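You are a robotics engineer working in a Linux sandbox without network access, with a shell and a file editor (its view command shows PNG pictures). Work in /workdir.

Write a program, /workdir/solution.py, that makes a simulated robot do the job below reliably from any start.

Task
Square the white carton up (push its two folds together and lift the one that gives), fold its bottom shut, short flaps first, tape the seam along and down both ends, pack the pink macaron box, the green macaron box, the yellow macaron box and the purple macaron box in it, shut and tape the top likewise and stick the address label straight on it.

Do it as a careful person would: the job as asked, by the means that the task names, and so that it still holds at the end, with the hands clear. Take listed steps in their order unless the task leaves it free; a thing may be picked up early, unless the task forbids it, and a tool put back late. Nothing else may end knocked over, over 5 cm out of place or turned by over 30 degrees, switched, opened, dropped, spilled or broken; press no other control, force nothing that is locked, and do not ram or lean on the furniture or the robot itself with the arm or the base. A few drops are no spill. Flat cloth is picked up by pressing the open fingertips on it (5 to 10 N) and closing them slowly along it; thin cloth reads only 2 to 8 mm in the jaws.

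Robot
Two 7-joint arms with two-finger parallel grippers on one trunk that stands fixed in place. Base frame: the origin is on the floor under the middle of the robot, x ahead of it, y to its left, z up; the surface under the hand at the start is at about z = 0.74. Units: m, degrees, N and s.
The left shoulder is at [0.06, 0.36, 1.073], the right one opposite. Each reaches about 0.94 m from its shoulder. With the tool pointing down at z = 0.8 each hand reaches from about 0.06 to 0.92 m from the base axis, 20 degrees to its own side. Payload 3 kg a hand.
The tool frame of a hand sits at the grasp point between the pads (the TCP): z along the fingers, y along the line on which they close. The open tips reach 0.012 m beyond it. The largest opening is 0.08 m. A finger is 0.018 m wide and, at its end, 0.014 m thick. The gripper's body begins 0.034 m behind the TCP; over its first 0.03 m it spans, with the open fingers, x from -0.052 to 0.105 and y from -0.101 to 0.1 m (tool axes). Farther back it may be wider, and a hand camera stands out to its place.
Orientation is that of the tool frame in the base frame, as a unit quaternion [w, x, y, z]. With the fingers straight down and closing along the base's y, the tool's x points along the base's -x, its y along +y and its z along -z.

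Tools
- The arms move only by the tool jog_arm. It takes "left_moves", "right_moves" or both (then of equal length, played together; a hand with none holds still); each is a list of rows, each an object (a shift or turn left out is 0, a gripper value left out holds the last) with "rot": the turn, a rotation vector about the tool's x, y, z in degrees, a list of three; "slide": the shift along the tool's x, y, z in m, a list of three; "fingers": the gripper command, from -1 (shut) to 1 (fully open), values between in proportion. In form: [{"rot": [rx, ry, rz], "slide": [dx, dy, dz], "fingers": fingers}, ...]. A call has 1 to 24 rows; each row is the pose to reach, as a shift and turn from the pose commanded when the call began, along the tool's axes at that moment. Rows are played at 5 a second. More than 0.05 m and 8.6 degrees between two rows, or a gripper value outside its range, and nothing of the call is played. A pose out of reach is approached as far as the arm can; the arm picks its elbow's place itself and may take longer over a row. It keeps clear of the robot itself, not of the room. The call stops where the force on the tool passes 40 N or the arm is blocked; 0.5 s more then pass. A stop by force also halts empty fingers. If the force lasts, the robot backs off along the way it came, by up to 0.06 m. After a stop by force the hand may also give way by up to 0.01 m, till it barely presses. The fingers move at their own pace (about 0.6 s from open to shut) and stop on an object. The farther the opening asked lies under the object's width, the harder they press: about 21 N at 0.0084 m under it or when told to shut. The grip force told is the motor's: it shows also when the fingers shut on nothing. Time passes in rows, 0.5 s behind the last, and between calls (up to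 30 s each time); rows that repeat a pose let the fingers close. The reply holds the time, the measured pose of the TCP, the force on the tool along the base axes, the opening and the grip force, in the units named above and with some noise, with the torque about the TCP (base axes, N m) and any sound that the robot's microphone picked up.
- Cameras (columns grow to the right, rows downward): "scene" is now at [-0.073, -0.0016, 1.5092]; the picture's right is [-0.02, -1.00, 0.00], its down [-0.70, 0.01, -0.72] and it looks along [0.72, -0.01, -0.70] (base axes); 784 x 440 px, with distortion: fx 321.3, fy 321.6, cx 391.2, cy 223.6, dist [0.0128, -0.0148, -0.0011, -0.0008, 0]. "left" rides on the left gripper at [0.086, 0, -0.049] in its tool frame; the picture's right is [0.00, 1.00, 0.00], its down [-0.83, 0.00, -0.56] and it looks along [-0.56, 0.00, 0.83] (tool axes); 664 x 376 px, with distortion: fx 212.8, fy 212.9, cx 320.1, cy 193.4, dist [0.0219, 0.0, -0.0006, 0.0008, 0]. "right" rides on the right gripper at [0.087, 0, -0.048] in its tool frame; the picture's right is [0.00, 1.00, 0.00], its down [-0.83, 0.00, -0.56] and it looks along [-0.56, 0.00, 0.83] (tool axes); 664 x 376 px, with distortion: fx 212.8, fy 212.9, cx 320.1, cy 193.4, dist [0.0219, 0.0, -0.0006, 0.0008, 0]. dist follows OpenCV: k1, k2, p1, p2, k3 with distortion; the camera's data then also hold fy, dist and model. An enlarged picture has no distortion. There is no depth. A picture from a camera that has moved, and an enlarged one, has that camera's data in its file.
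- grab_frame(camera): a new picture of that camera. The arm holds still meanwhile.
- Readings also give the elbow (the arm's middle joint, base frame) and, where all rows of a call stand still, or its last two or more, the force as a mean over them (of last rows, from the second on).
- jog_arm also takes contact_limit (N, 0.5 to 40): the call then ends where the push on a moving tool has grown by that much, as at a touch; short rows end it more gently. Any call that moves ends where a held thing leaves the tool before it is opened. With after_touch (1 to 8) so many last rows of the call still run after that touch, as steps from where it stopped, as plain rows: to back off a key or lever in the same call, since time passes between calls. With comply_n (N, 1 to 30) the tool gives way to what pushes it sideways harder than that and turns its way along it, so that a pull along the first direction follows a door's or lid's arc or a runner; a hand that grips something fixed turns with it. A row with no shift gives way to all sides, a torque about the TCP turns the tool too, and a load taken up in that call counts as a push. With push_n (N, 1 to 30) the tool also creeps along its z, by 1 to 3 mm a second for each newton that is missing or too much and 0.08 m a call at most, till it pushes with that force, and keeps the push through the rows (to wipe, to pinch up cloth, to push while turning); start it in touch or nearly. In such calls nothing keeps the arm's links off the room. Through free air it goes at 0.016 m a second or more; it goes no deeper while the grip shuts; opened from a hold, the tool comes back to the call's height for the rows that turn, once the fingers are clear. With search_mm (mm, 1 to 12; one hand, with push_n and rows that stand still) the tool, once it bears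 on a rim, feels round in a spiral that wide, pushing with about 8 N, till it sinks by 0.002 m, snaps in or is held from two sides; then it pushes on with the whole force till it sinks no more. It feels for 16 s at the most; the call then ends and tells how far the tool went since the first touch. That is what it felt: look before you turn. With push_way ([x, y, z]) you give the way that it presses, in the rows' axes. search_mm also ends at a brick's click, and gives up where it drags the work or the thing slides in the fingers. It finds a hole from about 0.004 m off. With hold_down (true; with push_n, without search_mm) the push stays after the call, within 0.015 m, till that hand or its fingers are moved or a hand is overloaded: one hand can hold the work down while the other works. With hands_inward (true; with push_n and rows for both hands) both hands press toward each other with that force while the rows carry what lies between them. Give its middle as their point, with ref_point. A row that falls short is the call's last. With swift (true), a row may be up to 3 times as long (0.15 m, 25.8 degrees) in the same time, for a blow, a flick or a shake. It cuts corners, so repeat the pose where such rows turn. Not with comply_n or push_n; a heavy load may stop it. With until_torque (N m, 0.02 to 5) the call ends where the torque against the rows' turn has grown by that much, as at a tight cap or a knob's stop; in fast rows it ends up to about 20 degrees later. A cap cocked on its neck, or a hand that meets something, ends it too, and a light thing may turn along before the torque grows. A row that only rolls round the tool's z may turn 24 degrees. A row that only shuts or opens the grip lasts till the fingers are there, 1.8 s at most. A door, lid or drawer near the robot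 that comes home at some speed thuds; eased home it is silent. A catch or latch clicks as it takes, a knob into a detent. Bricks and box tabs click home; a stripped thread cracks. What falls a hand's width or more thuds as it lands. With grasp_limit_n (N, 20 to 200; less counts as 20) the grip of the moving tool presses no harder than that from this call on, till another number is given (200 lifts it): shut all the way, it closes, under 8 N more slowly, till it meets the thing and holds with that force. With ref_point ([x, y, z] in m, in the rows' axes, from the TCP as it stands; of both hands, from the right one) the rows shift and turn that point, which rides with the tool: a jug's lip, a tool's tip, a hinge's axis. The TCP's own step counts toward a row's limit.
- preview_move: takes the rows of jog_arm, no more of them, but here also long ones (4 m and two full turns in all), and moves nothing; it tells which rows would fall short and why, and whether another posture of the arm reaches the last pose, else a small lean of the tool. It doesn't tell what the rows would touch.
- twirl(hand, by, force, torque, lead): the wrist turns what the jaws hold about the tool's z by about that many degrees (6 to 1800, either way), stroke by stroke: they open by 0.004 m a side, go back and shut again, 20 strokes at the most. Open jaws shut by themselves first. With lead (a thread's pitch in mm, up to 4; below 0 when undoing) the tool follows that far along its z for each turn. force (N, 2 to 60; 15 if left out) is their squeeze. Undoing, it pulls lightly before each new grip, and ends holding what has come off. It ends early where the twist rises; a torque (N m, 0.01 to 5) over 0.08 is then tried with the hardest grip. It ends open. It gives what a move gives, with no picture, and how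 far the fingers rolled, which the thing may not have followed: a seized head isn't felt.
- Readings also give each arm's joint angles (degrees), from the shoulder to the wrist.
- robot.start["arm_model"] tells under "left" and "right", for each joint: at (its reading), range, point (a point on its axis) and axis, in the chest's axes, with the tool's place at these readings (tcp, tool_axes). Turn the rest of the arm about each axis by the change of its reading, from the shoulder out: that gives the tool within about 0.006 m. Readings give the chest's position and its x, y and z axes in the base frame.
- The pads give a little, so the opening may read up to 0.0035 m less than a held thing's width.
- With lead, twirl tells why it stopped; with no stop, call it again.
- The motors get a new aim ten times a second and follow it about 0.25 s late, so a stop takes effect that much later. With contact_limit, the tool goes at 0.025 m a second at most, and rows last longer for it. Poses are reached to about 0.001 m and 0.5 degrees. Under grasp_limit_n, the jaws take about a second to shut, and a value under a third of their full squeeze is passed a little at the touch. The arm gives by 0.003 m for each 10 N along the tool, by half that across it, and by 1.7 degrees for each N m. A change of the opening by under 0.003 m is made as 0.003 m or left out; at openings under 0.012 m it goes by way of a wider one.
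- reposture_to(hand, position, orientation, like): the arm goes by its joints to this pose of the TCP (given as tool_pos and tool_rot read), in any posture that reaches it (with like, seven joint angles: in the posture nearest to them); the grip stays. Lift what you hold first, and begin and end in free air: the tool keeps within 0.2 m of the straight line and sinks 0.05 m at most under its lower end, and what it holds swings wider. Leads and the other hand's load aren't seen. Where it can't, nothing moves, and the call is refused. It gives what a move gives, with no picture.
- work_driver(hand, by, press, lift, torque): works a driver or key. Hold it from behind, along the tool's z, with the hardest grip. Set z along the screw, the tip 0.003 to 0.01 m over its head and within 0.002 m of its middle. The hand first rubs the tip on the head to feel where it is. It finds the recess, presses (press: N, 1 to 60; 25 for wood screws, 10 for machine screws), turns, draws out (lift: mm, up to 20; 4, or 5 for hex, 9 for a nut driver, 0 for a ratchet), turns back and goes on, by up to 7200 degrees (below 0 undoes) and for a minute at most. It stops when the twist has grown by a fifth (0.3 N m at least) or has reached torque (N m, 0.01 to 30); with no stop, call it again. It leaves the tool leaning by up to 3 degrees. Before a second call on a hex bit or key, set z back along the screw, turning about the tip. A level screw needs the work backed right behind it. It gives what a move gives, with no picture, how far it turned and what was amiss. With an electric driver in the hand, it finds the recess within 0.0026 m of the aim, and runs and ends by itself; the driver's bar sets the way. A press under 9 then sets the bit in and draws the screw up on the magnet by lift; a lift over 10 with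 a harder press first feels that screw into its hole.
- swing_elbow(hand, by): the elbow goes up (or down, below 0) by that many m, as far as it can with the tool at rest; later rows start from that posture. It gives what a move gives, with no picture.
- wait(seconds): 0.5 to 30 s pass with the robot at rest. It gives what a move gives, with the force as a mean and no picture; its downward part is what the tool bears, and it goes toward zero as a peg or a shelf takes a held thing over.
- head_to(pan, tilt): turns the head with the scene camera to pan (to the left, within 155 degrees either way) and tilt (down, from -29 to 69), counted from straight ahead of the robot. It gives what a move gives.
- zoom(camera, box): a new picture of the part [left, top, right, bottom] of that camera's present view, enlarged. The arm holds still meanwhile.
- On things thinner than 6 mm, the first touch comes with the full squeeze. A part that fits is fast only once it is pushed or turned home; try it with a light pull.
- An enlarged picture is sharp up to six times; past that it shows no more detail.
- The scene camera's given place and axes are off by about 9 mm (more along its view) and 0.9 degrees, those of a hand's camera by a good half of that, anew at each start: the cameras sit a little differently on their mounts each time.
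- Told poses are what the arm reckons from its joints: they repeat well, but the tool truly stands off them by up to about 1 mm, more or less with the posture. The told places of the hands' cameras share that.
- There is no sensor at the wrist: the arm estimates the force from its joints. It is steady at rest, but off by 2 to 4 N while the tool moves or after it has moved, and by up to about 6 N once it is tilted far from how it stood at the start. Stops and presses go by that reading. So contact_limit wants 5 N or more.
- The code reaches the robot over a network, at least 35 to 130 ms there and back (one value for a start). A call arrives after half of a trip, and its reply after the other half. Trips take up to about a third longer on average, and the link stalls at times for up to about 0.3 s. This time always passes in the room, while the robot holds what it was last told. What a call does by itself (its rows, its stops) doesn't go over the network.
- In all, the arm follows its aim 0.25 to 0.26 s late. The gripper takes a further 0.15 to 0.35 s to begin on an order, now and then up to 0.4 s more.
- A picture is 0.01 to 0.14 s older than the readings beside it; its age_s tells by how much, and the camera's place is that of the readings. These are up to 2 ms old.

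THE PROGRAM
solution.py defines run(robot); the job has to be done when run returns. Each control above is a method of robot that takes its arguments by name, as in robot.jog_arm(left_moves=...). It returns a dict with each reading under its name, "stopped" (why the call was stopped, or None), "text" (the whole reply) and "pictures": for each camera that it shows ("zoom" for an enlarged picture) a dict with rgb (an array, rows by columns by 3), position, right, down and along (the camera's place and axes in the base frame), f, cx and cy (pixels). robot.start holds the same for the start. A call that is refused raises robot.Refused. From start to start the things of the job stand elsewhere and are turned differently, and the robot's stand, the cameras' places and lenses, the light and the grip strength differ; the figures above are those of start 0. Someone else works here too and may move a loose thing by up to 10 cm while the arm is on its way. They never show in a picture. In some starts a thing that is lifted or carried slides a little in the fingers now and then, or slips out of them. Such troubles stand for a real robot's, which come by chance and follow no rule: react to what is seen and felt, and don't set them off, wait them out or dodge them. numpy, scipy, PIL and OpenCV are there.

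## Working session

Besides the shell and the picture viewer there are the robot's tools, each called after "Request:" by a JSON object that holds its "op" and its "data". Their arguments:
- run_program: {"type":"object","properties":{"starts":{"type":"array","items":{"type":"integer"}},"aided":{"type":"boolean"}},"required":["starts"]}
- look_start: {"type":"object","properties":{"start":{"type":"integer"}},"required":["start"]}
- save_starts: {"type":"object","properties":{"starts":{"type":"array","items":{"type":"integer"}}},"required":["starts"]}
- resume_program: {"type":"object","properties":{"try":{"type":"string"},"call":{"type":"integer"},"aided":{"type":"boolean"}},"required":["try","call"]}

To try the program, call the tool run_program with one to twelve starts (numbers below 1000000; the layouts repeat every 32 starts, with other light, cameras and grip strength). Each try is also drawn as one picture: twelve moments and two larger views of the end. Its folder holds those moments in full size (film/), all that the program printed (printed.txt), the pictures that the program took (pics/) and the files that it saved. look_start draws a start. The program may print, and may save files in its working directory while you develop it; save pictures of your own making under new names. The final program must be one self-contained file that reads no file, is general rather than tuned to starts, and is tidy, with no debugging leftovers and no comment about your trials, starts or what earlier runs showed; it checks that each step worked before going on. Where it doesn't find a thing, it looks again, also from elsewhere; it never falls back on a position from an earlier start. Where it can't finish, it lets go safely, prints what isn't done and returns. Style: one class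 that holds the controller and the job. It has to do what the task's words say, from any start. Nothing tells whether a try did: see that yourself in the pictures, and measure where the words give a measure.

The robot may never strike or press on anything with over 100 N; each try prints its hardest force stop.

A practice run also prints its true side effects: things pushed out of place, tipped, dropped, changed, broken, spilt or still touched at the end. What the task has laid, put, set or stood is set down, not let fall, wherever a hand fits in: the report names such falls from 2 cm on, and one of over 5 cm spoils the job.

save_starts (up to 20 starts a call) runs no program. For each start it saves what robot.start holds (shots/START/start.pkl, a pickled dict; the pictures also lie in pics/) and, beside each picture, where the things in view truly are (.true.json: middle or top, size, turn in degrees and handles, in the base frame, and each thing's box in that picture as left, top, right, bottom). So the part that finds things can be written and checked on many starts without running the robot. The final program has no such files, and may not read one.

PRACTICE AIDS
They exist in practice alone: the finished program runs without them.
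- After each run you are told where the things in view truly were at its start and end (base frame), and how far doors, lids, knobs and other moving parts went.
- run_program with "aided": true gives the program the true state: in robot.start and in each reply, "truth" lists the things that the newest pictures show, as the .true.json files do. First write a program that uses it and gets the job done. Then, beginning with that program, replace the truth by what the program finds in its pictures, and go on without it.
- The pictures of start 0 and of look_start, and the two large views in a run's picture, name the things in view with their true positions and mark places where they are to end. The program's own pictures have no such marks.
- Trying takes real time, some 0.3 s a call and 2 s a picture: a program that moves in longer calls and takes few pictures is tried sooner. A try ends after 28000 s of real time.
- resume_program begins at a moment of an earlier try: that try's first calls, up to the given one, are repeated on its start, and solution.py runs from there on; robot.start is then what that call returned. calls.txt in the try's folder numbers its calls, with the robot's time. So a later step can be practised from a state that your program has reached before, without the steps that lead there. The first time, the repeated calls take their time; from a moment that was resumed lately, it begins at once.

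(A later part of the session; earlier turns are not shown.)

Request:
{"op": "run_program", "data": {"starts": [224,225,226,228,236,240,244,250,251,252,254,255]}}

```text
start 224: the program ran to its end; ended at 772 s after 427 calls; force stops 0; side effects: none; picture: runs/048_start224/film.png
truly, at the start (base frame, m): white carton middle [0.616, 0.119, 0.742], turned -71.0 degrees; pink macaron box middle [0.623, 0.309, 0.762], turned -176.0 degrees; white carton inside top [0.569, 0.103, 0.823], turned -71.0 degrees; green macaron box middle [0.604, 0.461, 0.762], turned -57.0 degrees; yellow macaron box middle [0.684, -0.492, 0.762], turned -63.0 degrees; purple macaron box middle [0.852, -0.443, 0.762], turned 114.0 degrees; address label middle [0.796, 0.37, 0.815], turned -111.0 degrees; white carton left bottom flap middle [0.517, 0.123, 0.748], turned to 0.0 degrees (shut 90.0, open 0.0); white carton back bottom flap middle [0.575, -0.063, 0.751], turned to 0.0 degrees (shut 90.0, open 0.0); white carton left wall middle [0.604, 0.152, 0.748], turned to 2.0 degrees (shut 90.0, open 0.0); white carton front bottom flap middle [0.524, 0.088, 0.742], turned to 0.0 degrees (shut 90.0, open 0.0); white carton left top flap middle [0.692, 0.182, 0.748], turned to 0.0 degrees (shut 90.0, open 0.0); white carton back wall middle [0.667, -0.033, 0.751], turned to 178.0 degrees (shut 90.0, open 0.0); red tape gun middle [0.677, -0.237, 0.769], turned -3.0 degrees; white carton front top flap middle [0.707, 0.15, 0.742], turned to 0.0 degrees (shut 90.0, open 0.0); white carton back top flap middle [0.758, -0.002, 0.751], turned to 0.0 degrees (shut 90.0, open 0.0)
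truly, at the end (base frame, m): white carton middle [0.599, 0.081, 0.797], turned -12.0 degrees; pink macaron box middle [0.671, -0.02, 0.77], turned 78.0 degrees; white carton inside top [0.582, 0.001, 0.748], turned -12.0 degrees; green macaron box middle [0.503, 0.019, 0.77], turned -102.0 degrees; yellow macaron box middle [0.625, -0.009, 0.77], turned -102.0 degrees; purple macaron box middle [0.554, 0.007, 0.769], turned 79.0 degrees; address label middle [0.594, 0.034, 0.855], turned -103.0 degrees; white carton back top flap middle [0.58, -0.04, 0.853], turned to 89.9 degrees (shut 90.0, open 0.0); white carton front top flap middle [0.591, 0.041, 0.853], turned to 90.2 degrees (shut 90.0, open 0.0); white carton left top flap middle [0.511, 0.018, 0.849], turned to 90.0 degrees (shut 90.0, open 0.0); white carton back wall middle [0.572, -0.08, 0.797], turned to 92.4 degrees (shut 90.0, open 0.0); red tape gun middle [0.681, -0.238, 0.769], turned -4.0 degrees; white carton right top flap middle [0.66, -0.017, 0.849], turned to 90.0 degrees (shut 90.0, open 0.0); white carton left wall middle [0.471, 0.025, 0.797], turned to 87.6 degrees (shut 90.0, open 0.0); white carton right wall middle [0.7, -0.024, 0.797], turned to 87.6 degrees (shut 90.0, open 0.0)
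truly, parts that move: white carton left bottom flap turns from 90 (shut) to 0 (open) degrees: 0 at the start, 0 to 119.5 on the way, 89.7 at the end; white carton back bottom flap turns from 90 (shut) to 0 (open) degrees: 0 at the start, -78.3 to 90.3 on the way, 90 at the end; white carton left wall turns from 90 (shut) to 0 (open) degrees: 2 at the start, 2 to 125.3 on the way, 87.6 at the end; white carton front bottom flap turns from 90 (shut) to 0 (open) degrees: 0 at the start, -79.2 to 90.3 on the way, 90 at the end; white carton left top flap turns from 90 (shut) to 0 (open) degrees: 0 at the start, -98 to 121.6 on the way, 90 at the end; white carton back wall turns from 90 (shut) to 0 (open) degrees: 178 at the start, 54.7 to 178 on the way, 92.4 at the end; white carton front top flap turns from 90 (shut) to 0 (open) degrees: 0 at the start, -85.1 to 90.3 on the way, 90.2 at the end; white carton back top flap turns from 90 (shut) to 0 (open) degrees: 0 at the start, -85.4 to 90.3 on the way, 89.9 at the end
The carton is packed, taped and labelled.

start 225: the program ran to its end; ended at 271 s after 134 calls; force stops 0; side effects: none; picture: runs/048_start225/film.png
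truly, at the start (base frame, m): pink macaron box middle [0.575, 0.362, 0.762], turned 1.0 degrees; white carton inside top [0.547, 0.201, 0.823], turned -86.0 degrees; green macaron box middle [0.519, 0.527, 0.762], turned 130.0 degrees; yellow macaron box middle [0.721, -0.419, 0.762], turned 26.0 degrees; purple macaron box middle [0.745, -0.325, 0.762], turned -1.0 degrees; address label middle [0.755, 0.4, 0.815], turned -90.0 degrees; red tape gun middle [0.664, -0.201, 0.769], turned 2.0 degrees; white carton left bottom flap middle [0.501, 0.232, 0.748], turned to 0.0 degrees (shut 90.0, open 0.0); white carton left wall middle [0.593, 0.239, 0.748], turned to 2.0 degrees (shut 90.0, open 0.0); white carton front bottom flap middle [0.5, 0.197, 0.742], turned to 0.0 degrees (shut 90.0, open 0.0); white carton right wall middle [0.61, 0.009, 0.745], turned to 2.0 degrees (shut 90.0, open 0.0); white carton right top flap middle [0.702, 0.016, 0.745], turned to -0.0 degrees (shut 90.0, open 0.0); white carton back wall middle [0.608, 0.045, 0.751], turned to 178.0 degrees (shut 90.0, open 0.0); white carton back top flap middle [0.704, 0.052, 0.751], turned to 0.0 degrees (shut 90.0, open 0.0); white carton right bottom flap middle [0.518, 0.003, 0.745], turned to -0.0 degrees (shut 90.0, open 0.0); white carton left top flap middle [0.686, 0.246, 0.748], turned to 0.0 degrees (shut 90.0, open 0.0)
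truly, at the end (base frame, m): white carton middle [0.57, 0.093, 0.876], turned 168.0 degrees; pink macaron box middle [0.592, 0.379, 0.762], turned 1.0 degrees; white carton inside top [0.553, 0.013, 0.926], turned 168.0 degrees; green macaron box middle [0.519, 0.527, 0.762], turned 130.0 degrees; yellow macaron box middle [0.721, -0.419, 0.762], turned 26.0 degrees; purple macaron box middle [0.745, -0.325, 0.762], turned -1.0 degrees; address label middle [0.755, 0.4, 0.815], turned -90.0 degrees; white carton front bottom flap middle [0.563, 0.062, 0.957], turned to 53.1 degrees (shut 90.0, open 0.0); white carton back bottom flap middle [0.537, -0.033, 0.957], turned to 53.1 degrees (shut 90.0, open 0.0); white carton right bottom flap middle [0.475, 0.028, 0.929], turned to 88.9 degrees (shut 90.0, open 0.0); white carton back wall middle [0.53, -0.065, 0.876], turned to 92.4 degrees (shut 90.0, open 0.0); white carton left bottom flap middle [0.625, 0.0, 0.929], turned to 88.8 degrees (shut 90.0, open 0.0); white carton right wall middle [0.436, 0.038, 0.876], turned to 87.6 degrees (shut 90.0, open 0.0); white carton left wall middle [0.664, -0.011, 0.876], turned to 87.6 degrees (shut 90.0, open 0.0); white carton front top flap middle [0.57, 0.092, 0.78], turned to 1.3 degrees (shut 90.0, open 0.0); white carton back top flap middle [0.53, -0.064, 0.78], turned to 1.3 degrees (shut 90.0, open 0.0)
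truly, parts that move: white carton left bottom flap turns from 90 (shut) to 0 (open) degrees: 0 at the start, 0 to 121 on the way, 88.8 at the end; white carton left wall turns from 90 (shut) to 0 (open) degrees: 2 at the start, 2 to 126.1 on the way, 87.6 at the end; white carton front bottom flap turns from 90 (shut) to 0 (open) degrees: 0 at the start, -79 to 90.3 on the way, 53.1 at the end; white carton right wall turns from 90 (shut) to 0 (open) degrees: 2 at the start, 2 to 126.1 on the way, 87.6 at the end; white carton right top flap turns from 90 (shut) to 0 (open) degrees: -0 at the start, -0 to -0 on the way, -0 at the end; white carton back wall turns from 90 (shut) to 0 (open) degrees: 178 at the start, 53.9 to 178 on the way, 92.4 at the end; white carton back top flap turns from 90 (shut) to 0 (open) degrees: 0 at the start, 0 to 2.7 on the way, 1.3 at the end; white carton right bottom flap turns from 90 (shut) to 0 (open) degrees: -0 at the start, -0 to 121.7 on the way, 88.9 at the end
Stopped because the right hand fell short of its goal. Not done: tape the bottom; turn the carton upright; pack the boxes; fold the top shut; tape the top; stick the label on

start 226: the program ran to its end; ended at 776 s after 418 calls; force stops 0; side effects: none; picture: runs/048_start226/film.png
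truly, at the start (base frame, m): white carton middle [0.588, 0.138, 0.742], turned -77.0 degrees; pink macaron box middle [0.527, 0.317, 0.762], turned -11.0 degrees; white carton inside top [0.539, 0.127, 0.823], turned -77.0 degrees; green macaron box middle [0.498, 0.463, 0.762], turned -13.0 degrees; yellow macaron box middle [0.526, -0.461, 0.762], turned -39.0 degrees; purple macaron box middle [0.66, -0.462, 0.762], turned 112.0 degrees; address label middle [0.712, 0.384, 0.815], turned -105.0 degrees; red tape gun middle [0.665, -0.256, 0.769], turned 0.0 degrees; white carton back wall middle [0.624, -0.018, 0.751], turned to 178.0 degrees (shut 90.0, open 0.0); white carton back bottom flap middle [0.531, -0.04, 0.751], turned to 0.0 degrees (shut 90.0, open 0.0); white carton back top flap middle [0.718, 0.004, 0.751], turned to 0.0 degrees (shut 90.0, open 0.0); label feeder middle [0.737, 0.378, 0.777], turned -105.0 degrees; white carton left wall middle [0.58, 0.172, 0.748], turned to 2.0 degrees (shut 90.0, open 0.0); white carton left bottom flap middle [0.49, 0.151, 0.748], turned to 0.0 degrees (shut 90.0, open 0.0); white carton left top flap middle [0.67, 0.193, 0.748], turned to 0.0 degrees (shut 90.0, open 0.0); leaflet middle [0.9, 0.047, 0.873], turned -91.0 degrees
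truly, at the end (base frame, m): white carton middle [0.499, 0.12, 0.797], turned -12.0 degrees; pink macaron box middle [0.573, 0.024, 0.77], turned -101.0 degrees; white carton inside top [0.482, 0.04, 0.748], turned -12.0 degrees; green macaron box middle [0.402, 0.058, 0.77], turned -102.0 degrees; address label middle [0.491, 0.075, 0.855], turned -102.0 degrees; white carton front top flap middle [0.491, 0.08, 0.853], turned to 90.3 degrees (shut 90.0, open 0.0); white carton left top flap middle [0.411, 0.057, 0.849], turned to 90.0 degrees (shut 90.0, open 0.0); white carton right top flap middle [0.56, 0.022, 0.849], turned to 90.0 degrees (shut 90.0, open 0.0); red tape gun middle [0.666, -0.258, 0.769], turned -1.0 degrees; white carton back top flap middle [0.48, -0.001, 0.853], turned to 89.9 degrees (shut 90.0, open 0.0); white carton back wall middle [0.471, -0.041, 0.797], turned to 92.4 degrees (shut 90.0, open 0.0); label feeder middle [0.737, 0.378, 0.777], turned -105.0 degrees; white carton right wall middle [0.6, 0.015, 0.797], turned to 87.6 degrees (shut 90.0, open 0.0); white carton left wall middle [0.371, 0.064, 0.797], turned to 87.6 degrees (shut 90.0, open 0.0); white carton front bottom flap middle [0.491, 0.08, 0.742], turned to 90.0 degrees (shut 90.0, open 0.0)
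truly, parts that move: white carton back wall turns from 90 (shut) to 0 (open) degrees: 178 at the start, 54 to 178 on the way, 92.4 at the end; white carton back bottom flap turns from 90 (shut) to 0 (open) degrees: 0 at the start, -78.2 to 90.3 on the way, 90 at the end; white carton back top flap turns from 90 (shut) to 0 (open) degrees: 0 at the start, -86.1 to 90.3 on the way, 89.9 at the end; white carton left wall turns from 90 (shut) to 0 (open) degrees: 2 at the start, 2 to 126 on the way, 87.6 at the end; white carton left bottom flap turns from 90 (shut) to 0 (open) degrees: 0 at the start, 0 to 120 on the way, 89.7 at the end; white carton left top flap turns from 90 (shut) to 0 (open) degrees: 0 at the start, -101.1 to 121.2 on the way, 90 at the end; white carton front bottom flap turns from 90 (shut) to 0 (open) degrees: 0 at the start, -78.7 to 90.3 on the way, 90 at the end; white carton front top flap turns from 90 (shut) to 0 (open) degrees: 0 at the start, -85.3 to 90.3 on the way, 90.3 at the end
The carton is packed, taped and labelled.

start 228: the program ran to its end; ended at 810 s after 434 calls; force stops 0; side effects: none; picture: runs/048_start228/film.png
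truly, at the start (base frame, m): white carton middle [0.617, 0.129, 0.742], turned -90.0 degrees; pink macaron box middle [0.572, 0.343, 0.762], turned 4.0 degrees; white carton inside top [0.567, 0.129, 0.823], turned -90.0 degrees; green macaron box middle [0.593, 0.518, 0.762], turned 108.0 degrees; yellow macaron box middle [0.556, -0.385, 0.762], turned 76.0 degrees; purple macaron box middle [0.749, -0.422, 0.762], turned 172.0 degrees; address label middle [0.751, 0.394, 0.815], turned -67.0 degrees; white carton back bottom flap middle [0.521, -0.031, 0.751], turned to 0.0 degrees (shut 90.0, open 0.0); white carton right bottom flap middle [0.524, -0.066, 0.745], turned to -0.0 degrees (shut 90.0, open 0.0); white carton back wall middle [0.617, -0.031, 0.751], turned to 178.0 degrees (shut 90.0, open 0.0); white carton back top flap middle [0.713, -0.031, 0.751], turned to 0.0 degrees (shut 90.0, open 0.0); red tape gun middle [0.748, -0.202, 0.769], turned -3.0 degrees; white carton front bottom flap middle [0.521, 0.129, 0.742], turned to 0.0 degrees (shut 90.0, open 0.0); white carton left bottom flap middle [0.524, 0.164, 0.748], turned to 0.0 degrees (shut 90.0, open 0.0); white carton left wall middle [0.617, 0.164, 0.748], turned to 2.0 degrees (shut 90.0, open 0.0); rose topped shell middle [0.62, 0.805, 0.76], turned -90.0 degrees
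truly, at the end (base frame, m): white carton middle [0.598, 0.106, 0.797], turned -12.0 degrees; pink macaron box middle [0.669, 0.005, 0.77], turned -101.0 degrees; white carton inside top [0.581, 0.026, 0.748], turned -12.0 degrees; green macaron box middle [0.499, 0.042, 0.77], turned 78.0 degrees; address label middle [0.591, 0.059, 0.855], turned -102.0 degrees; white carton front top flap middle [0.59, 0.067, 0.853], turned to 90.2 degrees (shut 90.0, open 0.0); white carton left top flap middle [0.51, 0.043, 0.849], turned to 89.9 degrees (shut 90.0, open 0.0); white carton back top flap middle [0.579, -0.015, 0.853], turned to 89.9 degrees (shut 90.0, open 0.0); white carton back wall middle [0.57, -0.055, 0.797], turned to 92.4 degrees (shut 90.0, open 0.0); white carton right top flap middle [0.658, 0.008, 0.849], turned to 89.9 degrees (shut 90.0, open 0.0); white carton left wall middle [0.47, 0.05, 0.797], turned to 87.6 degrees (shut 90.0, open 0.0); red tape gun middle [0.75, -0.201, 0.769], turned -3.0 degrees; label feeder middle [0.775, 0.404, 0.777], turned -67.0 degrees; white carton front bottom flap middle [0.59, 0.067, 0.742], turned to 90.0 degrees (shut 90.0, open 0.0)
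truly, parts that move: white carton back bottom flap turns from 90 (shut) to 0 (open) degrees: 0 at the start, -78.4 to 90.3 on the way, 90 at the end; white carton right bottom flap turns from 90 (shut) to 0 (open) degrees: -0 at the start, -0 to 119.1 on the way, 89.7 at the end; white carton back wall turns from 90 (shut) to 0 (open) degrees: 178 at the start, 54.1 to 178 on the way, 92.4 at the end; white carton back top flap turns from 90 (shut) to 0 (open) degrees: 0 at the start, -84.9 to 90.3 on the way, 89.9 at the end; white carton front bottom flap turns from 90 (shut) to 0 (open) degrees: 0 at the start, -78.6 to 90.3 on the way, 90 at the end; white carton left bottom flap turns from 90 (shut) to 0 (open) degrees: 0 at the start, 0 to 119.8 on the way, 89.7 at the end; white carton left wall turns from 90 (shut) to 0 (open) degrees: 2 at the start, 2 to 125.9 on the way, 87.6 at the end; white carton left top flap turns from 90 (shut) to 0 (open) degrees: 0 at the start, -96.1 to 118.4 on the way, 89.9 at the end
The carton is packed, taped and labelled.

start 236: the program ran to its end; ended at 801 s after 425 calls; force stops 0; side effects: none; picture: runs/048_start236/film.png
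truly, at the start (base frame, m): white carton middle [0.64, 0.111, 0.742], turned -92.0 degrees; pink macaron box middle [0.496, 0.338, 0.762], turned 35.0 degrees; white carton inside top [0.59, 0.113, 0.823], turned -92.0 degrees; green macaron box middle [0.671, 0.5, 0.762], turned 156.0 degrees; yellow macaron box middle [0.539, -0.418, 0.762], turned -178.0 degrees; purple macaron box middle [0.86, -0.393, 0.762], turned -66.0 degrees; address label middle [0.703, 0.334, 0.815], turned -100.0 degrees; label feeder middle [0.729, 0.329, 0.777], turned -100.0 degrees; white carton left bottom flap middle [0.549, 0.15, 0.748], turned to 0.0 degrees (shut 90.0, open 0.0); white carton left wall middle [0.641, 0.146, 0.748], turned to 2.0 degrees (shut 90.0, open 0.0); red tape gun middle [0.608, -0.247, 0.769], turned -2.0 degrees; white carton front bottom flap middle [0.543, 0.115, 0.742], turned to 0.0 degrees (shut 90.0, open 0.0); white carton left top flap middle [0.733, 0.143, 0.748], turned to 0.0 degrees (shut 90.0, open 0.0); white carton back wall middle [0.634, -0.048, 0.751], turned to 178.0 degrees (shut 90.0, open 0.0); white carton front top flap middle [0.736, 0.108, 0.742], turned to 0.0 degrees (shut 90.0, open 0.0); white carton back top flap middle [0.73, -0.052, 0.751], turned to 0.0 degrees (shut 90.0, open 0.0)
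truly, at the end (base frame, m): white carton middle [0.523, 0.118, 0.797], turned -12.0 degrees; pink macaron box middle [0.595, 0.018, 0.77], turned 78.0 degrees; white carton inside top [0.506, 0.038, 0.748], turned -12.0 degrees; green macaron box middle [0.424, 0.053, 0.77], turned 78.0 degrees; purple macaron box middle [0.471, 0.045, 0.769], turned -102.0 degrees; address label middle [0.515, 0.07, 0.855], turned -102.0 degrees; white carton front top flap middle [0.514, 0.078, 0.853], turned to 90.2 degrees (shut 90.0, open 0.0); white carton left top flap middle [0.434, 0.055, 0.849], turned to 89.9 degrees (shut 90.0, open 0.0); red tape gun middle [0.613, -0.244, 0.769], turned -3.0 degrees; white carton right top flap middle [0.583, 0.02, 0.849], turned to 89.9 degrees (shut 90.0, open 0.0); white carton back top flap middle [0.503, -0.003, 0.853], turned to 89.9 degrees (shut 90.0, open 0.0); label feeder middle [0.729, 0.329, 0.777], turned -100.0 degrees; white carton back wall middle [0.495, -0.043, 0.797], turned to 92.3 degrees (shut 90.0, open 0.0); white carton left wall middle [0.394, 0.061, 0.797], turned to 87.7 degrees (shut 90.0, open 0.0); white carton right wall middle [0.623, 0.013, 0.797], turned to 87.7 degrees (shut 90.0, open 0.0); white carton front bottom flap middle [0.514, 0.078, 0.742], turned to 90.0 degrees (shut 90.0, open 0.0)
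truly, parts that move: white carton left bottom flap turns from 90 (shut) to 0 (open) degrees: 0 at the start, 0 to 121.1 on the way, 89.7 at the end; white carton left wall turns from 90 (shut) to 0 (open) degrees: 2 at the start, 2 to 125.8 on the way, 87.7 at the end; white carton front bottom flap turns from 90 (shut) to 0 (open) degrees: 0 at the start, -77.3 to 90.3 on the way, 90 at the end; white carton left top flap turns from 90 (shut) to 0 (open) degrees: 0 at the start, -97 to 121.2 on the way, 89.9 at the end; white carton back wall turns from 90 (shut) to 0 (open) degrees: 178 at the start, 54.2 to 178 on the way, 92.3 at the end; white carton front top flap turns from 90 (shut) to 0 (open) degrees: 0 at the start, -85.1 to 90.3 on the way, 90.2 at the end; white carton back top flap turns from 90 (shut) to 0 (open) degrees: 0 at the start, -85.2 to 90.3 on the way, 89.9 at the end; white carton back bottom flap turns from 90 (shut) to 0 (open) degrees: 0 at the start, -78.1 to 90.3 on the way, 90 at the end
The carton is packed, taped and labelled.

start 240: the program ran to its end; ended at 869 s after 482 calls; force stops 0; side effects: none; picture: runs/048_start240/film.png
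truly, at the start (base frame, m): pink macaron box middle [0.689, 0.438, 0.762], turned -91.0 degrees; white carton inside top [0.594, 0.18, 0.823], turned -90.0 degrees; green macaron box middle [0.578, 0.473, 0.762], turned 135.0 degrees; yellow macaron box middle [0.877, -0.368, 0.762], turned 132.0 degrees; purple macaron box middle [0.579, -0.362, 0.762], turned -3.0 degrees; address label middle [0.773, 0.403, 0.815], turned -95.0 degrees; white carton left bottom flap middle [0.551, 0.215, 0.748], turned to 0.0 degrees (shut 90.0, open 0.0); white carton front bottom flap middle [0.547, 0.179, 0.742], turned to 0.0 degrees (shut 90.0, open 0.0); white carton back bottom flap middle [0.548, 0.02, 0.751], turned to 0.0 degrees (shut 90.0, open 0.0); white carton left wall middle [0.644, 0.215, 0.748], turned to 2.0 degrees (shut 90.0, open 0.0); white carton back wall middle [0.645, 0.02, 0.751], turned to 178.0 degrees (shut 90.0, open 0.0); white carton left top flap middle [0.736, 0.215, 0.748], turned to 0.0 degrees (shut 90.0, open 0.0); white carton front top flap middle [0.74, 0.18, 0.742], turned to 0.0 degrees (shut 90.0, open 0.0); red tape gun middle [0.677, -0.175, 0.769], turned 3.0 degrees; label feeder middle [0.799, 0.401, 0.777], turned -95.0 degrees
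truly, at the end (base frame, m): white carton middle [0.597, 0.116, 0.797], turned -13.0 degrees; pink macaron box middle [0.669, 0.015, 0.77], turned -102.0 degrees; white carton inside top [0.579, 0.036, 0.748], turned -13.0 degrees; green macaron box middle [0.499, 0.054, 0.77], turned 78.0 degrees; yellow macaron box middle [0.623, 0.027, 0.77], turned 78.0 degrees; purple macaron box middle [0.551, 0.042, 0.769], turned 79.0 degrees; address label middle [0.588, 0.073, 0.855], turned -103.0 degrees; white carton front top flap middle [0.588, 0.077, 0.853], turned to 90.3 degrees (shut 90.0, open 0.0); white carton left top flap middle [0.508, 0.054, 0.849], turned to 90.0 degrees (shut 90.0, open 0.0); white carton back top flap middle [0.577, -0.005, 0.853], turned to 89.7 degrees (shut 90.0, open 0.0); white carton right top flap middle [0.657, 0.018, 0.849], turned to 90.0 degrees (shut 90.0, open 0.0); white carton left wall middle [0.468, 0.061, 0.797], turned to 87.6 degrees (shut 90.0, open 0.0); white carton back wall middle [0.568, -0.045, 0.797], turned to 92.4 degrees (shut 90.0, open 0.0); red tape gun middle [0.682, -0.176, 0.769], turned 2.0 degrees; white carton front bottom flap middle [0.588, 0.077, 0.742], turned to 90.0 degrees (shut 90.0, open 0.0); white carton left bottom flap middle [0.508, 0.054, 0.745], turned to 89.7 degrees (shut 90.0, open 0.0)
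truly, parts that move: white carton left bottom flap turns from 90 (shut) to 0 (open) degrees: 0 at the start, 0 to 126.1 on the way, 89.7 at the end; white carton front bottom flap turns from 90 (shut) to 0 (open) degrees: 0 at the start, -78 to 90.3 on the way, 90 at the end; white carton back bottom flap turns from 90 (shut) to 0 (open) degrees: 0 at the start, -78.1 to 90.3 on the way, 90 at the end; white carton left wall turns from 90 (shut) to 0 (open) degrees: 2 at the start, 2 to 125.9 on the way, 87.6 at the end; white carton back wall turns from 90 (shut) to 0 (open) degrees: 178 at the start, 54.1 to 178 on the way, 92.4 at the end; white carton left top flap turns from 90 (shut) to 0 (open) degrees: 0 at the start, -99.1 to 121 on the way, 90 at the end; white carton front top flap turns from 90 (shut) to 0 (open) degrees: 0 at the start, -85.8 to 90.3 on the way, 90.3 at the end; white carton right wall turns from 90 (shut) to 0 (open) degrees: 2 at the start, 2 to 125.9 on the way, 87.6 at the end
The carton is packed, taped and labelled.

start 244: the program ran to its end; ended at 804 s after 444 calls; force stops 1, the hardest at 40 N; side effects: none; picture: runs/048_start244/film.png
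truly, at the start (base frame, m): white carton middle [0.502, 0.053, 0.742], turned -76.0 degrees; pink macaron box middle [0.497, 0.244, 0.762], turned -4.0 degrees; white carton inside top [0.454, 0.04, 0.823], turned -76.0 degrees; green macaron box middle [0.463, 0.387, 0.762], turned 132.0 degrees; yellow macaron box middle [0.52, -0.448, 0.762], turned 164.0 degrees; purple macaron box middle [0.763, -0.441, 0.762], turned -6.0 degrees; address label middle [0.686, 0.329, 0.815], turned -115.0 degrees; red tape gun middle [0.546, -0.287, 0.769], turned 13.0 degrees; white carton back wall middle [0.542, -0.102, 0.751], turned to 178.0 degrees (shut 90.0, open 0.0); white carton back bottom flap middle [0.449, -0.126, 0.751], turned to 0.0 degrees (shut 90.0, open 0.0); white carton back top flap middle [0.635, -0.078, 0.751], turned to 0.0 degrees (shut 90.0, open 0.0); white carton left wall middle [0.493, 0.087, 0.748], turned to 2.0 degrees (shut 90.0, open 0.0); white carton left top flap middle [0.583, 0.11, 0.748], turned to 0.0 degrees (shut 90.0, open 0.0); white carton front bottom flap middle [0.409, 0.029, 0.742], turned to 0.0 degrees (shut 90.0, open 0.0); white carton front top flap middle [0.596, 0.077, 0.742], turned to 0.0 degrees (shut 90.0, open 0.0); leaflet middle [0.828, -0.009, 0.873], turned -89.0 degrees
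truly, at the end (base frame, m): white carton middle [0.499, 0.12, 0.797], turned -12.0 degrees; pink macaron box middle [0.572, 0.023, 0.77], turned -102.0 degrees; white carton inside top [0.482, 0.04, 0.748], turned -12.0 degrees; green macaron box middle [0.4, 0.055, 0.77], turned 79.0 degrees; yellow macaron box middle [0.525, 0.03, 0.77], turned -102.0 degrees; purple macaron box middle [0.446, 0.046, 0.769], turned 79.0 degrees; address label middle [0.491, 0.074, 0.855], turned -102.0 degrees; white carton front top flap middle [0.491, 0.081, 0.853], turned to 90.2 degrees (shut 90.0, open 0.0); red tape gun middle [0.549, -0.291, 0.769], turned 15.0 degrees; white carton left top flap middle [0.411, 0.057, 0.849], turned to 89.9 degrees (shut 90.0, open 0.0); white carton right top flap middle [0.559, 0.022, 0.849], turned to 89.9 degrees (shut 90.0, open 0.0); label feeder middle [0.709, 0.319, 0.777], turned -115.0 degrees; white carton back top flap middle [0.48, -0.001, 0.853], turned to 89.9 degrees (shut 90.0, open 0.0); white carton back wall middle [0.471, -0.041, 0.797], turned to 92.4 degrees (shut 90.0, open 0.0); white carton right wall middle [0.599, 0.015, 0.797], turned to 87.6 degrees (shut 90.0, open 0.0); white carton left wall middle [0.371, 0.064, 0.797], turned to 87.6 degrees (shut 90.0, open 0.0)
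truly, parts that move: white carton back wall turns from 90 (shut) to 0 (open) degrees: 178 at the start, 54.2 to 178 on the way, 92.4 at the end; white carton back bottom flap turns from 90 (shut) to 0 (open) degrees: 0 at the start, -78.8 to 90.3 on the way, 90 at the end; white carton back top flap turns from 90 (shut) to 0 (open) degrees: 0 at the start, -85.7 to 90.3 on the way, 89.9 at the end; white carton left wall turns from 90 (shut) to 0 (open) degrees: 2 at the start, 2 to 125.8 on the way, 87.6 at the end; white carton left top flap turns from 90 (shut) to 0 (open) degrees: 0 at the start, -99.6 to 121.3 on the way, 89.9 at the end; white carton front bottom flap turns from 90 (shut) to 0 (open) degrees: 0 at the start, -78.8 to 90.3 on the way, 90 at the end; white carton front top flap turns from 90 (shut) to 0 (open) degrees: 0 at the start, -84.9 to 90.3 on the way, 90.2 at the end; white carton right bottom flap turns from 90 (shut) to 0 (open) degrees: -0 at the start, -0 to 122.7 on the way, 89.8 at the end
The carton is packed, taped and labelled.

start 250: the program ran to its end; ended at 833 s after 442 calls; force stops 0; side effects: none; picture: runs/048_start250/film.png
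truly, at the start (base frame, m): pink macaron box middle [0.611, 0.345, 0.762], turned -138.0 degrees; white carton inside top [0.683, 0.14, 0.823], turned -96.0 degrees; green macaron box middle [0.641, 0.493, 0.762], turned -92.0 degrees; yellow macaron box middle [0.589, -0.416, 0.762], turned -46.0 degrees; purple macaron box middle [0.848, -0.449, 0.762], turned 133.0 degrees; address label middle [0.805, 0.35, 0.815], turned -90.0 degrees; white carton right bottom flap middle [0.619, -0.049, 0.745], turned to -0.0 degrees (shut 90.0, open 0.0); white carton back bottom flap middle [0.619, -0.014, 0.751], turned to 0.0 degrees (shut 90.0, open 0.0); red tape gun middle [0.714, -0.251, 0.769], turned 2.0 degrees; white carton back wall middle [0.715, -0.025, 0.751], turned to 178.0 degrees (shut 90.0, open 0.0); white carton back top flap middle [0.81, -0.035, 0.751], turned to 0.0 degrees (shut 90.0, open 0.0); white carton left bottom flap middle [0.644, 0.179, 0.748], turned to 0.0 degrees (shut 90.0, open 0.0); white carton front bottom flap middle [0.636, 0.145, 0.742], turned to 0.0 degrees (shut 90.0, open 0.0); white carton left wall middle [0.736, 0.169, 0.748], turned to 2.0 degrees (shut 90.0, open 0.0); white carton front top flap middle [0.828, 0.124, 0.742], turned to 0.0 degrees (shut 90.0, open 0.0); white carton left top flap middle [0.828, 0.159, 0.748], turned to 0.0 degrees (shut 90.0, open 0.0)
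truly, at the end (base frame, m): white carton middle [0.598, 0.083, 0.797], turned -12.0 degrees; pink macaron box middle [0.67, -0.015, 0.77], turned -102.0 degrees; white carton inside top [0.581, 0.003, 0.748], turned -12.0 degrees; green macaron box middle [0.499, 0.017, 0.77], turned -100.0 degrees; purple macaron box middle [0.546, 0.01, 0.769], turned 79.0 degrees; address label middle [0.591, 0.034, 0.855], turned -102.0 degrees; white carton front top flap middle [0.589, 0.043, 0.853], turned to 90.2 degrees (shut 90.0, open 0.0); white carton back top flap middle [0.579, -0.038, 0.853], turned to 89.9 degrees (shut 90.0, open 0.0); white carton left top flap middle [0.51, 0.02, 0.849], turned to 89.9 degrees (shut 90.0, open 0.0); white carton back wall middle [0.57, -0.078, 0.797], turned to 92.4 degrees (shut 90.0, open 0.0); white carton right top flap middle [0.658, -0.015, 0.849], turned to 89.9 degrees (shut 90.0, open 0.0); red tape gun middle [0.714, -0.25, 0.769], turned 2.0 degrees; white carton left wall middle [0.47, 0.026, 0.797], turned to 87.6 degrees (shut 90.0, open 0.0)
truly, parts that move: white carton right bottom flap turns from 90 (shut) to 0 (open) degrees: -0 at the start, -0 to 120.2 on the way, 89.7 at the end; white carton back bottom flap turns from 90 (shut) to 0 (open) degrees: 0 at the start, -78.3 to 90.3 on the way, 90 at the end; white carton back wall turns from 90 (shut) to 0 (open) degrees: 178 at the start, 54.4 to 178 on the way, 92.4 at the end; white carton back top flap turns from 90 (shut) to 0 (open) degrees: 0 at the start, -85.5 to 90.3 on the way, 89.9 at the end; white carton left bottom flap turns from 90 (shut) to 0 (open) degrees: 0 at the start, 0 to 120.6 on the way, 89.7 at the end; white carton front bottom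 flap turns from 90 (shut) to 0 (open) degrees: 0 at the start, -78.7 to 90.3 on the way, 90 at the end; white carton left wall turns from 90 (shut) to 0 (open) degrees: 2 at the start, 2 to 125.6 on the way, 87.6 at the end; white carton front top flap turns from 90 (shut) to 0 (open) degrees: 0 at the start, -85.5 to 90.3 on the way, 90.2 at the end
The carton is packed, taped and labelled.

start 251: the program ran to its end; ended at 803 s after 437 calls; force stops 0; side effects: none; picture: runs/048_start251/film.png
truly, at the start (base frame, m): white carton middle [0.574, 0.057, 0.742], turned -81.0 degrees; pink macaron box middle [0.601, 0.241, 0.762], turned 17.0 degrees; white carton inside top [0.525, 0.049, 0.823], turned -81.0 degrees; green macaron box middle [0.626, 0.396, 0.762], turned 46.0 degrees; yellow macaron box middle [0.594, -0.525, 0.762], turned -30.0 degrees; purple macaron box middle [0.889, -0.458, 0.762], turned 146.0 degrees; address label middle [0.781, 0.313, 0.815], turned -111.0 degrees; red tape gun middle [0.716, -0.286, 0.769], turned -11.0 degrees; white carton left wall middle [0.569, 0.091, 0.748], turned to 2.0 degrees (shut 90.0, open 0.0); white carton left top flap middle [0.66, 0.105, 0.748], turned to 0.0 degrees (shut 90.0, open 0.0); label feeder middle [0.805, 0.304, 0.777], turned -111.0 degrees; white carton left bottom flap middle [0.478, 0.078, 0.748], turned to 0.0 degrees (shut 90.0, open 0.0); white carton back wall middle [0.598, -0.102, 0.751], turned to 178.0 degrees (shut 90.0, open 0.0); white carton back top flap middle [0.693, -0.087, 0.751], turned to 0.0 degrees (shut 90.0, open 0.0); white carton front top flap middle [0.669, 0.071, 0.742], turned to 0.0 degrees (shut 90.0, open 0.0);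 white carton front bottom flap middle [0.479, 0.042, 0.742], turned to 0.0 degrees (shut 90.0, open 0.0)
truly, at the end (base frame, m): white carton middle [0.565, 0.093, 0.797], turned -12.0 degrees; pink macaron box middle [0.637, -0.008, 0.77], turned -102.0 degrees; white carton inside top [0.548, 0.013, 0.748], turned -12.0 degrees; green macaron box middle [0.465, 0.028, 0.77], turned 80.0 degrees; purple macaron box middle [0.513, 0.018, 0.769], turned 78.0 degrees; address label middle [0.562, 0.045, 0.855], turned -103.0 degrees; white carton front top flap middle [0.557, 0.053, 0.853], turned to 90.2 degrees (shut 90.0, open 0.0); white carton back top flap middle [0.546, -0.028, 0.853], turned to 90.0 degrees (shut 90.0, open 0.0); white carton left top flap middle [0.477, 0.03, 0.849], turned to 90.0 degrees (shut 90.0, open 0.0); white carton back wall middle [0.537, -0.068, 0.797], turned to 92.3 degrees (shut 90.0, open 0.0); white carton right top flap middle [0.625, -0.005, 0.849], turned to 90.0 degrees (shut 90.0, open 0.0); red tape gun middle [0.714, -0.289, 0.769], turned -12.0 degrees; white carton left wall middle [0.437, 0.037, 0.797], turned to 87.7 degrees (shut 90.0, open 0.0); label feeder middle [0.805, 0.304, 0.777], turned -111.0 degrees; white carton right wall middle [0.665, -0.012, 0.797], turned to 87.7 degrees (shut 90.0, open 0.0); white carton front bottom flap middle [0.557, 0.053, 0.742], turned to 90.0 degrees (shut 90.0, open 0.0)
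truly, parts that move: white carton left wall turns from 90 (shut) to 0 (open) degrees: 2 at the start, 2 to 125.5 on the way, 87.7 at the end; white carton left top flap turns from 90 (shut) to 0 (open) degrees: 0 at the start, -98.9 to 121.6 on the way, 90 at the end; white carton left bottom flap turns from 90 (shut) to 0 (open) degrees: 0 at the start, 0 to 116.9 on the way, 89.7 at the end; white carton back wall turns from 90 (shut) to 0 (open) degrees: 178 at the start, 54.5 to 178 on the way, 92.3 at the end; white carton back top flap turns from 90 (shut) to 0 (open) degrees: 0 at the start, -86.9 to 90.3 on the way, 90 at the end; white carton front top flap turns from 90 (shut) to 0 (open) degrees: 0 at the start, -85.3 to 90.3 on the way, 90.2 at the end; white carton front bottom flap turns from 90 (shut) to 0 (open) degrees: 0 at the start, -79.3 to 90.3 on the way, 90 at the end; white carton back bottom flap turns from 90 (shut) to 0 (open) degrees: 0 at the start, -78.1 to 90.3 on the way, 90 at the end
The carton is packed, taped and labelled.

start 252: the program ran to its end; ended at 421 s after 216 calls; force stops 1, the hardest at 40 N; side effects: none; picture: runs/048_start252/film.png
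truly, at the start (base frame, m): white carton middle [0.695, 0.13, 0.742], turned -90.0 degrees; pink macaron box middle [0.669, 0.347, 0.762], turned 176.0 degrees; white carton inside top [0.645, 0.13, 0.823], turned -90.0 degrees; green macaron box middle [0.685, 0.477, 0.762], turned -7.0 degrees; yellow macaron box middle [0.61, -0.41, 0.762], turned 142.0 degrees; purple macaron box middle [0.752, -0.46, 0.762], turned -70.0 degrees; address label middle [0.805, 0.35, 0.815], turned -90.0 degrees; white carton right bottom flap middle [0.603, -0.065, 0.745], turned to -0.0 degrees (shut 90.0, open 0.0); white carton back bottom flap middle [0.599, -0.03, 0.751], turned to 0.0 degrees (shut 90.0, open 0.0); white carton left bottom flap middle [0.602, 0.165, 0.748], turned to 0.0 degrees (shut 90.0, open 0.0); white carton front bottom flap middle [0.599, 0.13, 0.742], turned to 0.0 degrees (shut 90.0, open 0.0); red tape gun middle [0.714, -0.251, 0.769], turned 2.0 degrees; white carton back wall middle [0.695, -0.03, 0.751], turned to 178.0 degrees (shut 90.0, open 0.0); white carton left wall middle [0.695, 0.165, 0.748], turned to 2.0 degrees (shut 90.0, open 0.0); white carton back top flap middle [0.791, -0.03, 0.751], turned to 0.0 degrees (shut 90.0, open 0.0); white carton left top flap middle [0.787, 0.165, 0.748], turned to 0.0 degrees (shut 90.0, open 0.0)
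truly, at the end (base frame, m): white carton middle [0.614, 0.074, 0.876], turned 170.0 degrees; pink macaron box middle [0.669, 0.347, 0.762], turned 176.0 degrees; white carton inside top [0.599, -0.006, 0.926], turned 170.0 degrees; green macaron box middle [0.685, 0.477, 0.762], turned -7.0 degrees; yellow macaron box middle [0.613, -0.414, 0.762], turned 142.0 degrees; purple macaron box middle [0.731, -0.475, 0.762], turned -66.0 degrees; address label middle [0.805, 0.35, 0.815], turned -90.0 degrees; white carton back bottom flap middle [0.586, -0.045, 0.932], turned to 89.9 degrees (shut 90.0, open 0.0); white carton back wall middle [0.578, -0.085, 0.876], turned to 92.4 degrees (shut 90.0, open 0.0); white carton front bottom flap middle [0.607, 0.034, 0.932], turned to 90.0 degrees (shut 90.0, open 0.0); white carton right bottom flap middle [0.521, 0.007, 0.928], turned to 89.8 degrees (shut 90.0, open 0.0); white carton left bottom flap middle [0.671, -0.018, 0.928], turned to 89.8 degrees (shut 90.0, open 0.0); white carton right wall middle [0.481, 0.016, 0.876], turned to 87.6 degrees (shut 90.0, open 0.0); white carton left wall middle [0.711, -0.027, 0.876], turned to 87.6 degrees (shut 90.0, open 0.0); white carton back top flap middle [0.578, -0.085, 0.78], turned to 1.2 degrees (shut 90.0, open 0.0); white carton front top flap middle [0.614, 0.074, 0.78], turned to 1.0 degrees (shut 90.0, open 0.0)
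truly, parts that move: white carton right bottom flap turns from 90 (shut) to 0 (open) degrees: -0 at the start, -0 to 120.2 on the way, 89.8 at the end; white carton back bottom flap turns from 90 (shut) to 0 (open) degrees: 0 at the start, -78.1 to 90.3 on the way, 89.9 at the end; white carton left bottom flap turns from 90 (shut) to 0 (open) degrees: 0 at the start, 0 to 119.9 on the way, 89.8 at the end; white carton front bottom flap turns from 90 (shut) to 0 (open) degrees: 0 at the start, -78.8 to 90.3 on the way, 90 at the end; white carton back wall turns from 90 (shut) to 0 (open) degrees: 178 at the start, 54.3 to 178 on the way, 92.4 at the end; white carton left wall turns from 90 (shut) to 0 (open) degrees: 2 at the start, 2 to 125.7 on the way, 87.6 at the end; white carton back top flap turns from 90 (shut) to 0 (open) degrees: 0 at the start, -0.2 to 3.3 on the way, 1.2 at the end; white carton left top flap turns from 90 (shut) to 0 (open) degrees: 0 at the start, 0 to 0 on the way, 0 at the end
Stopped because stopped in row 1 (right hand): the arm was blocked (hand on something outside); the commanded pose is now the measured one. Not done: tape the bottom; turn the carton upright; pack the boxes; fold the top shut; tape the top; stick the label on

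start 254: the program ran to its end; ended at 805 s after 422 calls; force stops 2, the hardest at 40 N; side effects: none; picture: runs/048_start254/film.png
truly, at the start (base frame, m): white carton middle [0.608, 0.176, 0.742], turned -84.0 degrees; pink macaron box middle [0.598, 0.36, 0.762], turned 20.0 degrees; white carton inside top [0.559, 0.17, 0.823], turned -84.0 degrees; green macaron box middle [0.585, 0.539, 0.762], turned -32.0 degrees; yellow macaron box middle [0.558, -0.358, 0.762], turned 3.0 degrees; purple macaron box middle [0.841, -0.398, 0.762], turned -102.0 degrees; address label middle [0.806, 0.416, 0.815], turned -96.0 degrees; red tape gun middle [0.636, -0.174, 0.769], turned 15.0 degrees; white carton right bottom flap middle [0.538, -0.028, 0.745], turned to -0.0 degrees (shut 90.0, open 0.0); white carton right wall middle [0.629, -0.019, 0.745], turned to 2.0 degrees (shut 90.0, open 0.0); white carton back bottom flap middle [0.53, 0.006, 0.751], turned to 0.0 degrees (shut 90.0, open 0.0); white carton back wall middle [0.626, 0.017, 0.751], turned to 178.0 degrees (shut 90.0, open 0.0); white carton back top flap middle [0.721, 0.027, 0.751], turned to 0.0 degrees (shut 90.0, open 0.0); white carton left bottom flap middle [0.513, 0.2, 0.748], turned to 0.0 degrees (shut 90.0, open 0.0); white carton left wall middle [0.605, 0.21, 0.748], turned to 2.0 degrees (shut 90.0, open 0.0); white carton front bottom flap middle [0.513, 0.165, 0.742], turned to 0.0 degrees (shut 90.0, open 0.0)
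truly, at the end (base frame, m): white carton middle [0.545, 0.117, 0.797], turned -12.0 degrees; pink macaron box middle [0.617, 0.016, 0.77], turned -102.0 degrees; white carton inside top [0.528, 0.036, 0.748], turned -12.0 degrees; green macaron box middle [0.444, 0.05, 0.77], turned -101.0 degrees; purple macaron box middle [0.491, 0.047, 0.77], turned -101.0 degrees; address label middle [0.542, 0.066, 0.855], turned -102.0 degrees; white carton front top flap middle [0.537, 0.077, 0.853], turned to 90.1 degrees (shut 90.0, open 0.0); white carton left top flap middle [0.457, 0.053, 0.849], turned to 89.9 degrees (shut 90.0, open 0.0); white carton right top flap middle [0.606, 0.019, 0.849], turned to 89.9 degrees (shut 90.0, open 0.0); white carton back top flap middle [0.526, -0.005, 0.853], turned to 89.9 degrees (shut 90.0, open 0.0); red tape gun middle [0.638, -0.175, 0.769], turned 15.0 degrees; white carton back wall middle [0.518, -0.045, 0.797], turned to 92.4 degrees (shut 90.0, open 0.0); white carton left wall middle [0.417, 0.059, 0.797], turned to 87.6 degrees (shut 90.0, open 0.0); white carton front bottom flap middle [0.537, 0.077, 0.742], turned to 90.0 degrees (shut 90.0, open 0.0); white carton right wall middle [0.646, 0.012, 0.797], turned to 87.6 degrees (shut 90.0, open 0.0)
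truly, parts that move: white carton right bottom flap turns from 90 (shut) to 0 (open) degrees: -0 at the start, -0 to 120.3 on the way, 89.7 at the end; white carton right wall turns from 90 (shut) to 0 (open) degrees: 2 at the start, 2 to 125.7 on the way, 87.6 at the end; white carton back bottom flap turns from 90 (shut) to 0 (open) degrees: 0 at the start, -78.5 to 90.3 on the way, 90 at the end; white carton back wall turns from 90 (shut) to 0 (open) degrees: 178 at the start, 54.3 to 178 on the way, 92.4 at the end; white carton back top flap turns from 90 (shut) to 0 (open) degrees: 0 at the start, -85.5 to 90.3 on the way, 89.9 at the end; white carton left bottom flap turns from 90 (shut) to 0 (open) degrees: 0 at the start, 0 to 120.9 on the way, 89.7 at the end; white carton left wall turns from 90 (shut) to 0 (open) degrees: 2 at the start, 2 to 125.7 on the way, 87.6 at the end; white carton front bottom flap turns from 90 (shut) to 0 (open) degrees: 0 at the start, -78.4 to 90.3 on the way, 90 at the end
The carton is packed, taped and labelled.

start 255: the program ran to its end; ended at 51 s after 46 calls; force stops 0; side effects: none; picture: runs/048_start255/film.png
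truly, at the start (base frame, m): white carton middle [0.682, 0.058, 0.742], turned -86.0 degrees; pink macaron box middle [0.484, 0.286, 0.762], turned 95.0 degrees; white carton inside top [0.633, 0.055, 0.823], turned -86.0 degrees; green macaron box middle [0.642, 0.392, 0.762], turned -122.0 degrees; yellow macaron box middle [0.566, -0.48, 0.762], turned -89.0 degrees; purple macaron box middle [0.77, -0.475, 0.762], turned 115.0 degrees; address label middle [0.785, 0.274, 0.815], turned -102.0 degrees; red tape gun middle [0.646, -0.283, 0.769], turned -15.0 degrees; white carton right bottom flap middle [0.603, -0.143, 0.745], turned to -0.0 degrees (shut 90.0, open 0.0); white carton left bottom flap middle [0.587, 0.087, 0.748], turned to 0.0 degrees (shut 90.0, open 0.0); white carton back bottom flap middle [0.597, -0.108, 0.751], turned to 0.0 degrees (shut 90.0, open 0.0); white carton left wall middle [0.68, 0.093, 0.748], turned to 2.0 degrees (shut 90.0, open 0.0); label feeder middle [0.81, 0.269, 0.777], turned -102.0 degrees; white carton front bottom flap middle [0.586, 0.052, 0.742], turned to 0.0 degrees (shut 90.0, open 0.0); white carton back wall middle [0.693, -0.101, 0.751], turned to 178.0 degrees (shut 90.0, open 0.0); white carton left top flap middle [0.772, 0.1, 0.748], turned to 0.0 degrees (shut 90.0, open 0.0)
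truly, at the end (base frame, m): white carton middle [0.682, 0.058, 0.742], turned -86.0 degrees; pink macaron box middle [0.484, 0.286, 0.762], turned 95.0 degrees; white carton inside top [0.633, 0.055, 0.823], turned -86.0 degrees; green macaron box middle [0.642, 0.392, 0.762], turned -122.0 degrees; yellow macaron box middle [0.566, -0.48, 0.762], turned -89.0 degrees; purple macaron box middle [0.77, -0.475, 0.762], turned 115.0 degrees; address label middle [0.785, 0.274, 0.815], turned -102.0 degrees; red tape gun middle [0.646, -0.283, 0.769], turned -15.0 degrees; white carton right bottom flap middle [0.603, -0.143, 0.745], turned to -0.0 degrees (shut 90.0, open 0.0); white carton back bottom flap middle [0.597, -0.108, 0.751], turned to 0.0 degrees (shut 90.0, open 0.0); white carton left bottom flap middle [0.587, 0.087, 0.748], turned to 0.0 degrees (shut 90.0, open 0.0); white carton back wall middle [0.693, -0.101, 0.751], turned to 178.0 degrees (shut 90.0, open 0.0); label feeder middle [0.81, 0.269, 0.777], turned -102.0 degrees; white carton left wall middle [0.68, 0.093, 0.748], turned to 2.0 degrees (shut 90.0, open 0.0)
truly, parts that move: white carton right bottom flap turns from 90 (shut) to 0 (open) degrees: -0 at the start, -0 to -0 on the way, -0 at the end; white carton left bottom flap turns from 90 (shut) to 0 (open) degrees: 0 at the start, 0 to 0 on the way, 0 at the end; white carton back bottom flap turns from 90 (shut) to 0 (open) degrees: 0 at the start, 0 to 0 on the way, 0 at the end; white carton left wall turns from 90 (shut) to 0 (open) degrees: 2 at the start, 2 to 2 on the way, 2 at the end; white carton front bottom flap turns from 90 (shut) to 0 (open) degrees: 0 at the start, 0 to 0 on the way, 0 at the end; white carton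 back wall turns from 90 (shut) to 0 (open) degrees: 178 at the start, 178 to 178 on the way, 178 at the end; white carton left top flap turns from 90 (shut) to 0 (open) degrees: 0 at the start, 0 to 0 on the way, 0 at the end; white carton right wall turns from 90 (shut) to 0 (open) degrees: 2 at the start, 2 to 2 on the way, 2 at the end
Stopped because the cameras do not agree on the flat carton. Not done: square the carton up; fold its bottom shut; tape the bottom; turn the carton upright; pack the boxes; fold the top shut; tape the top; stick the label on
```

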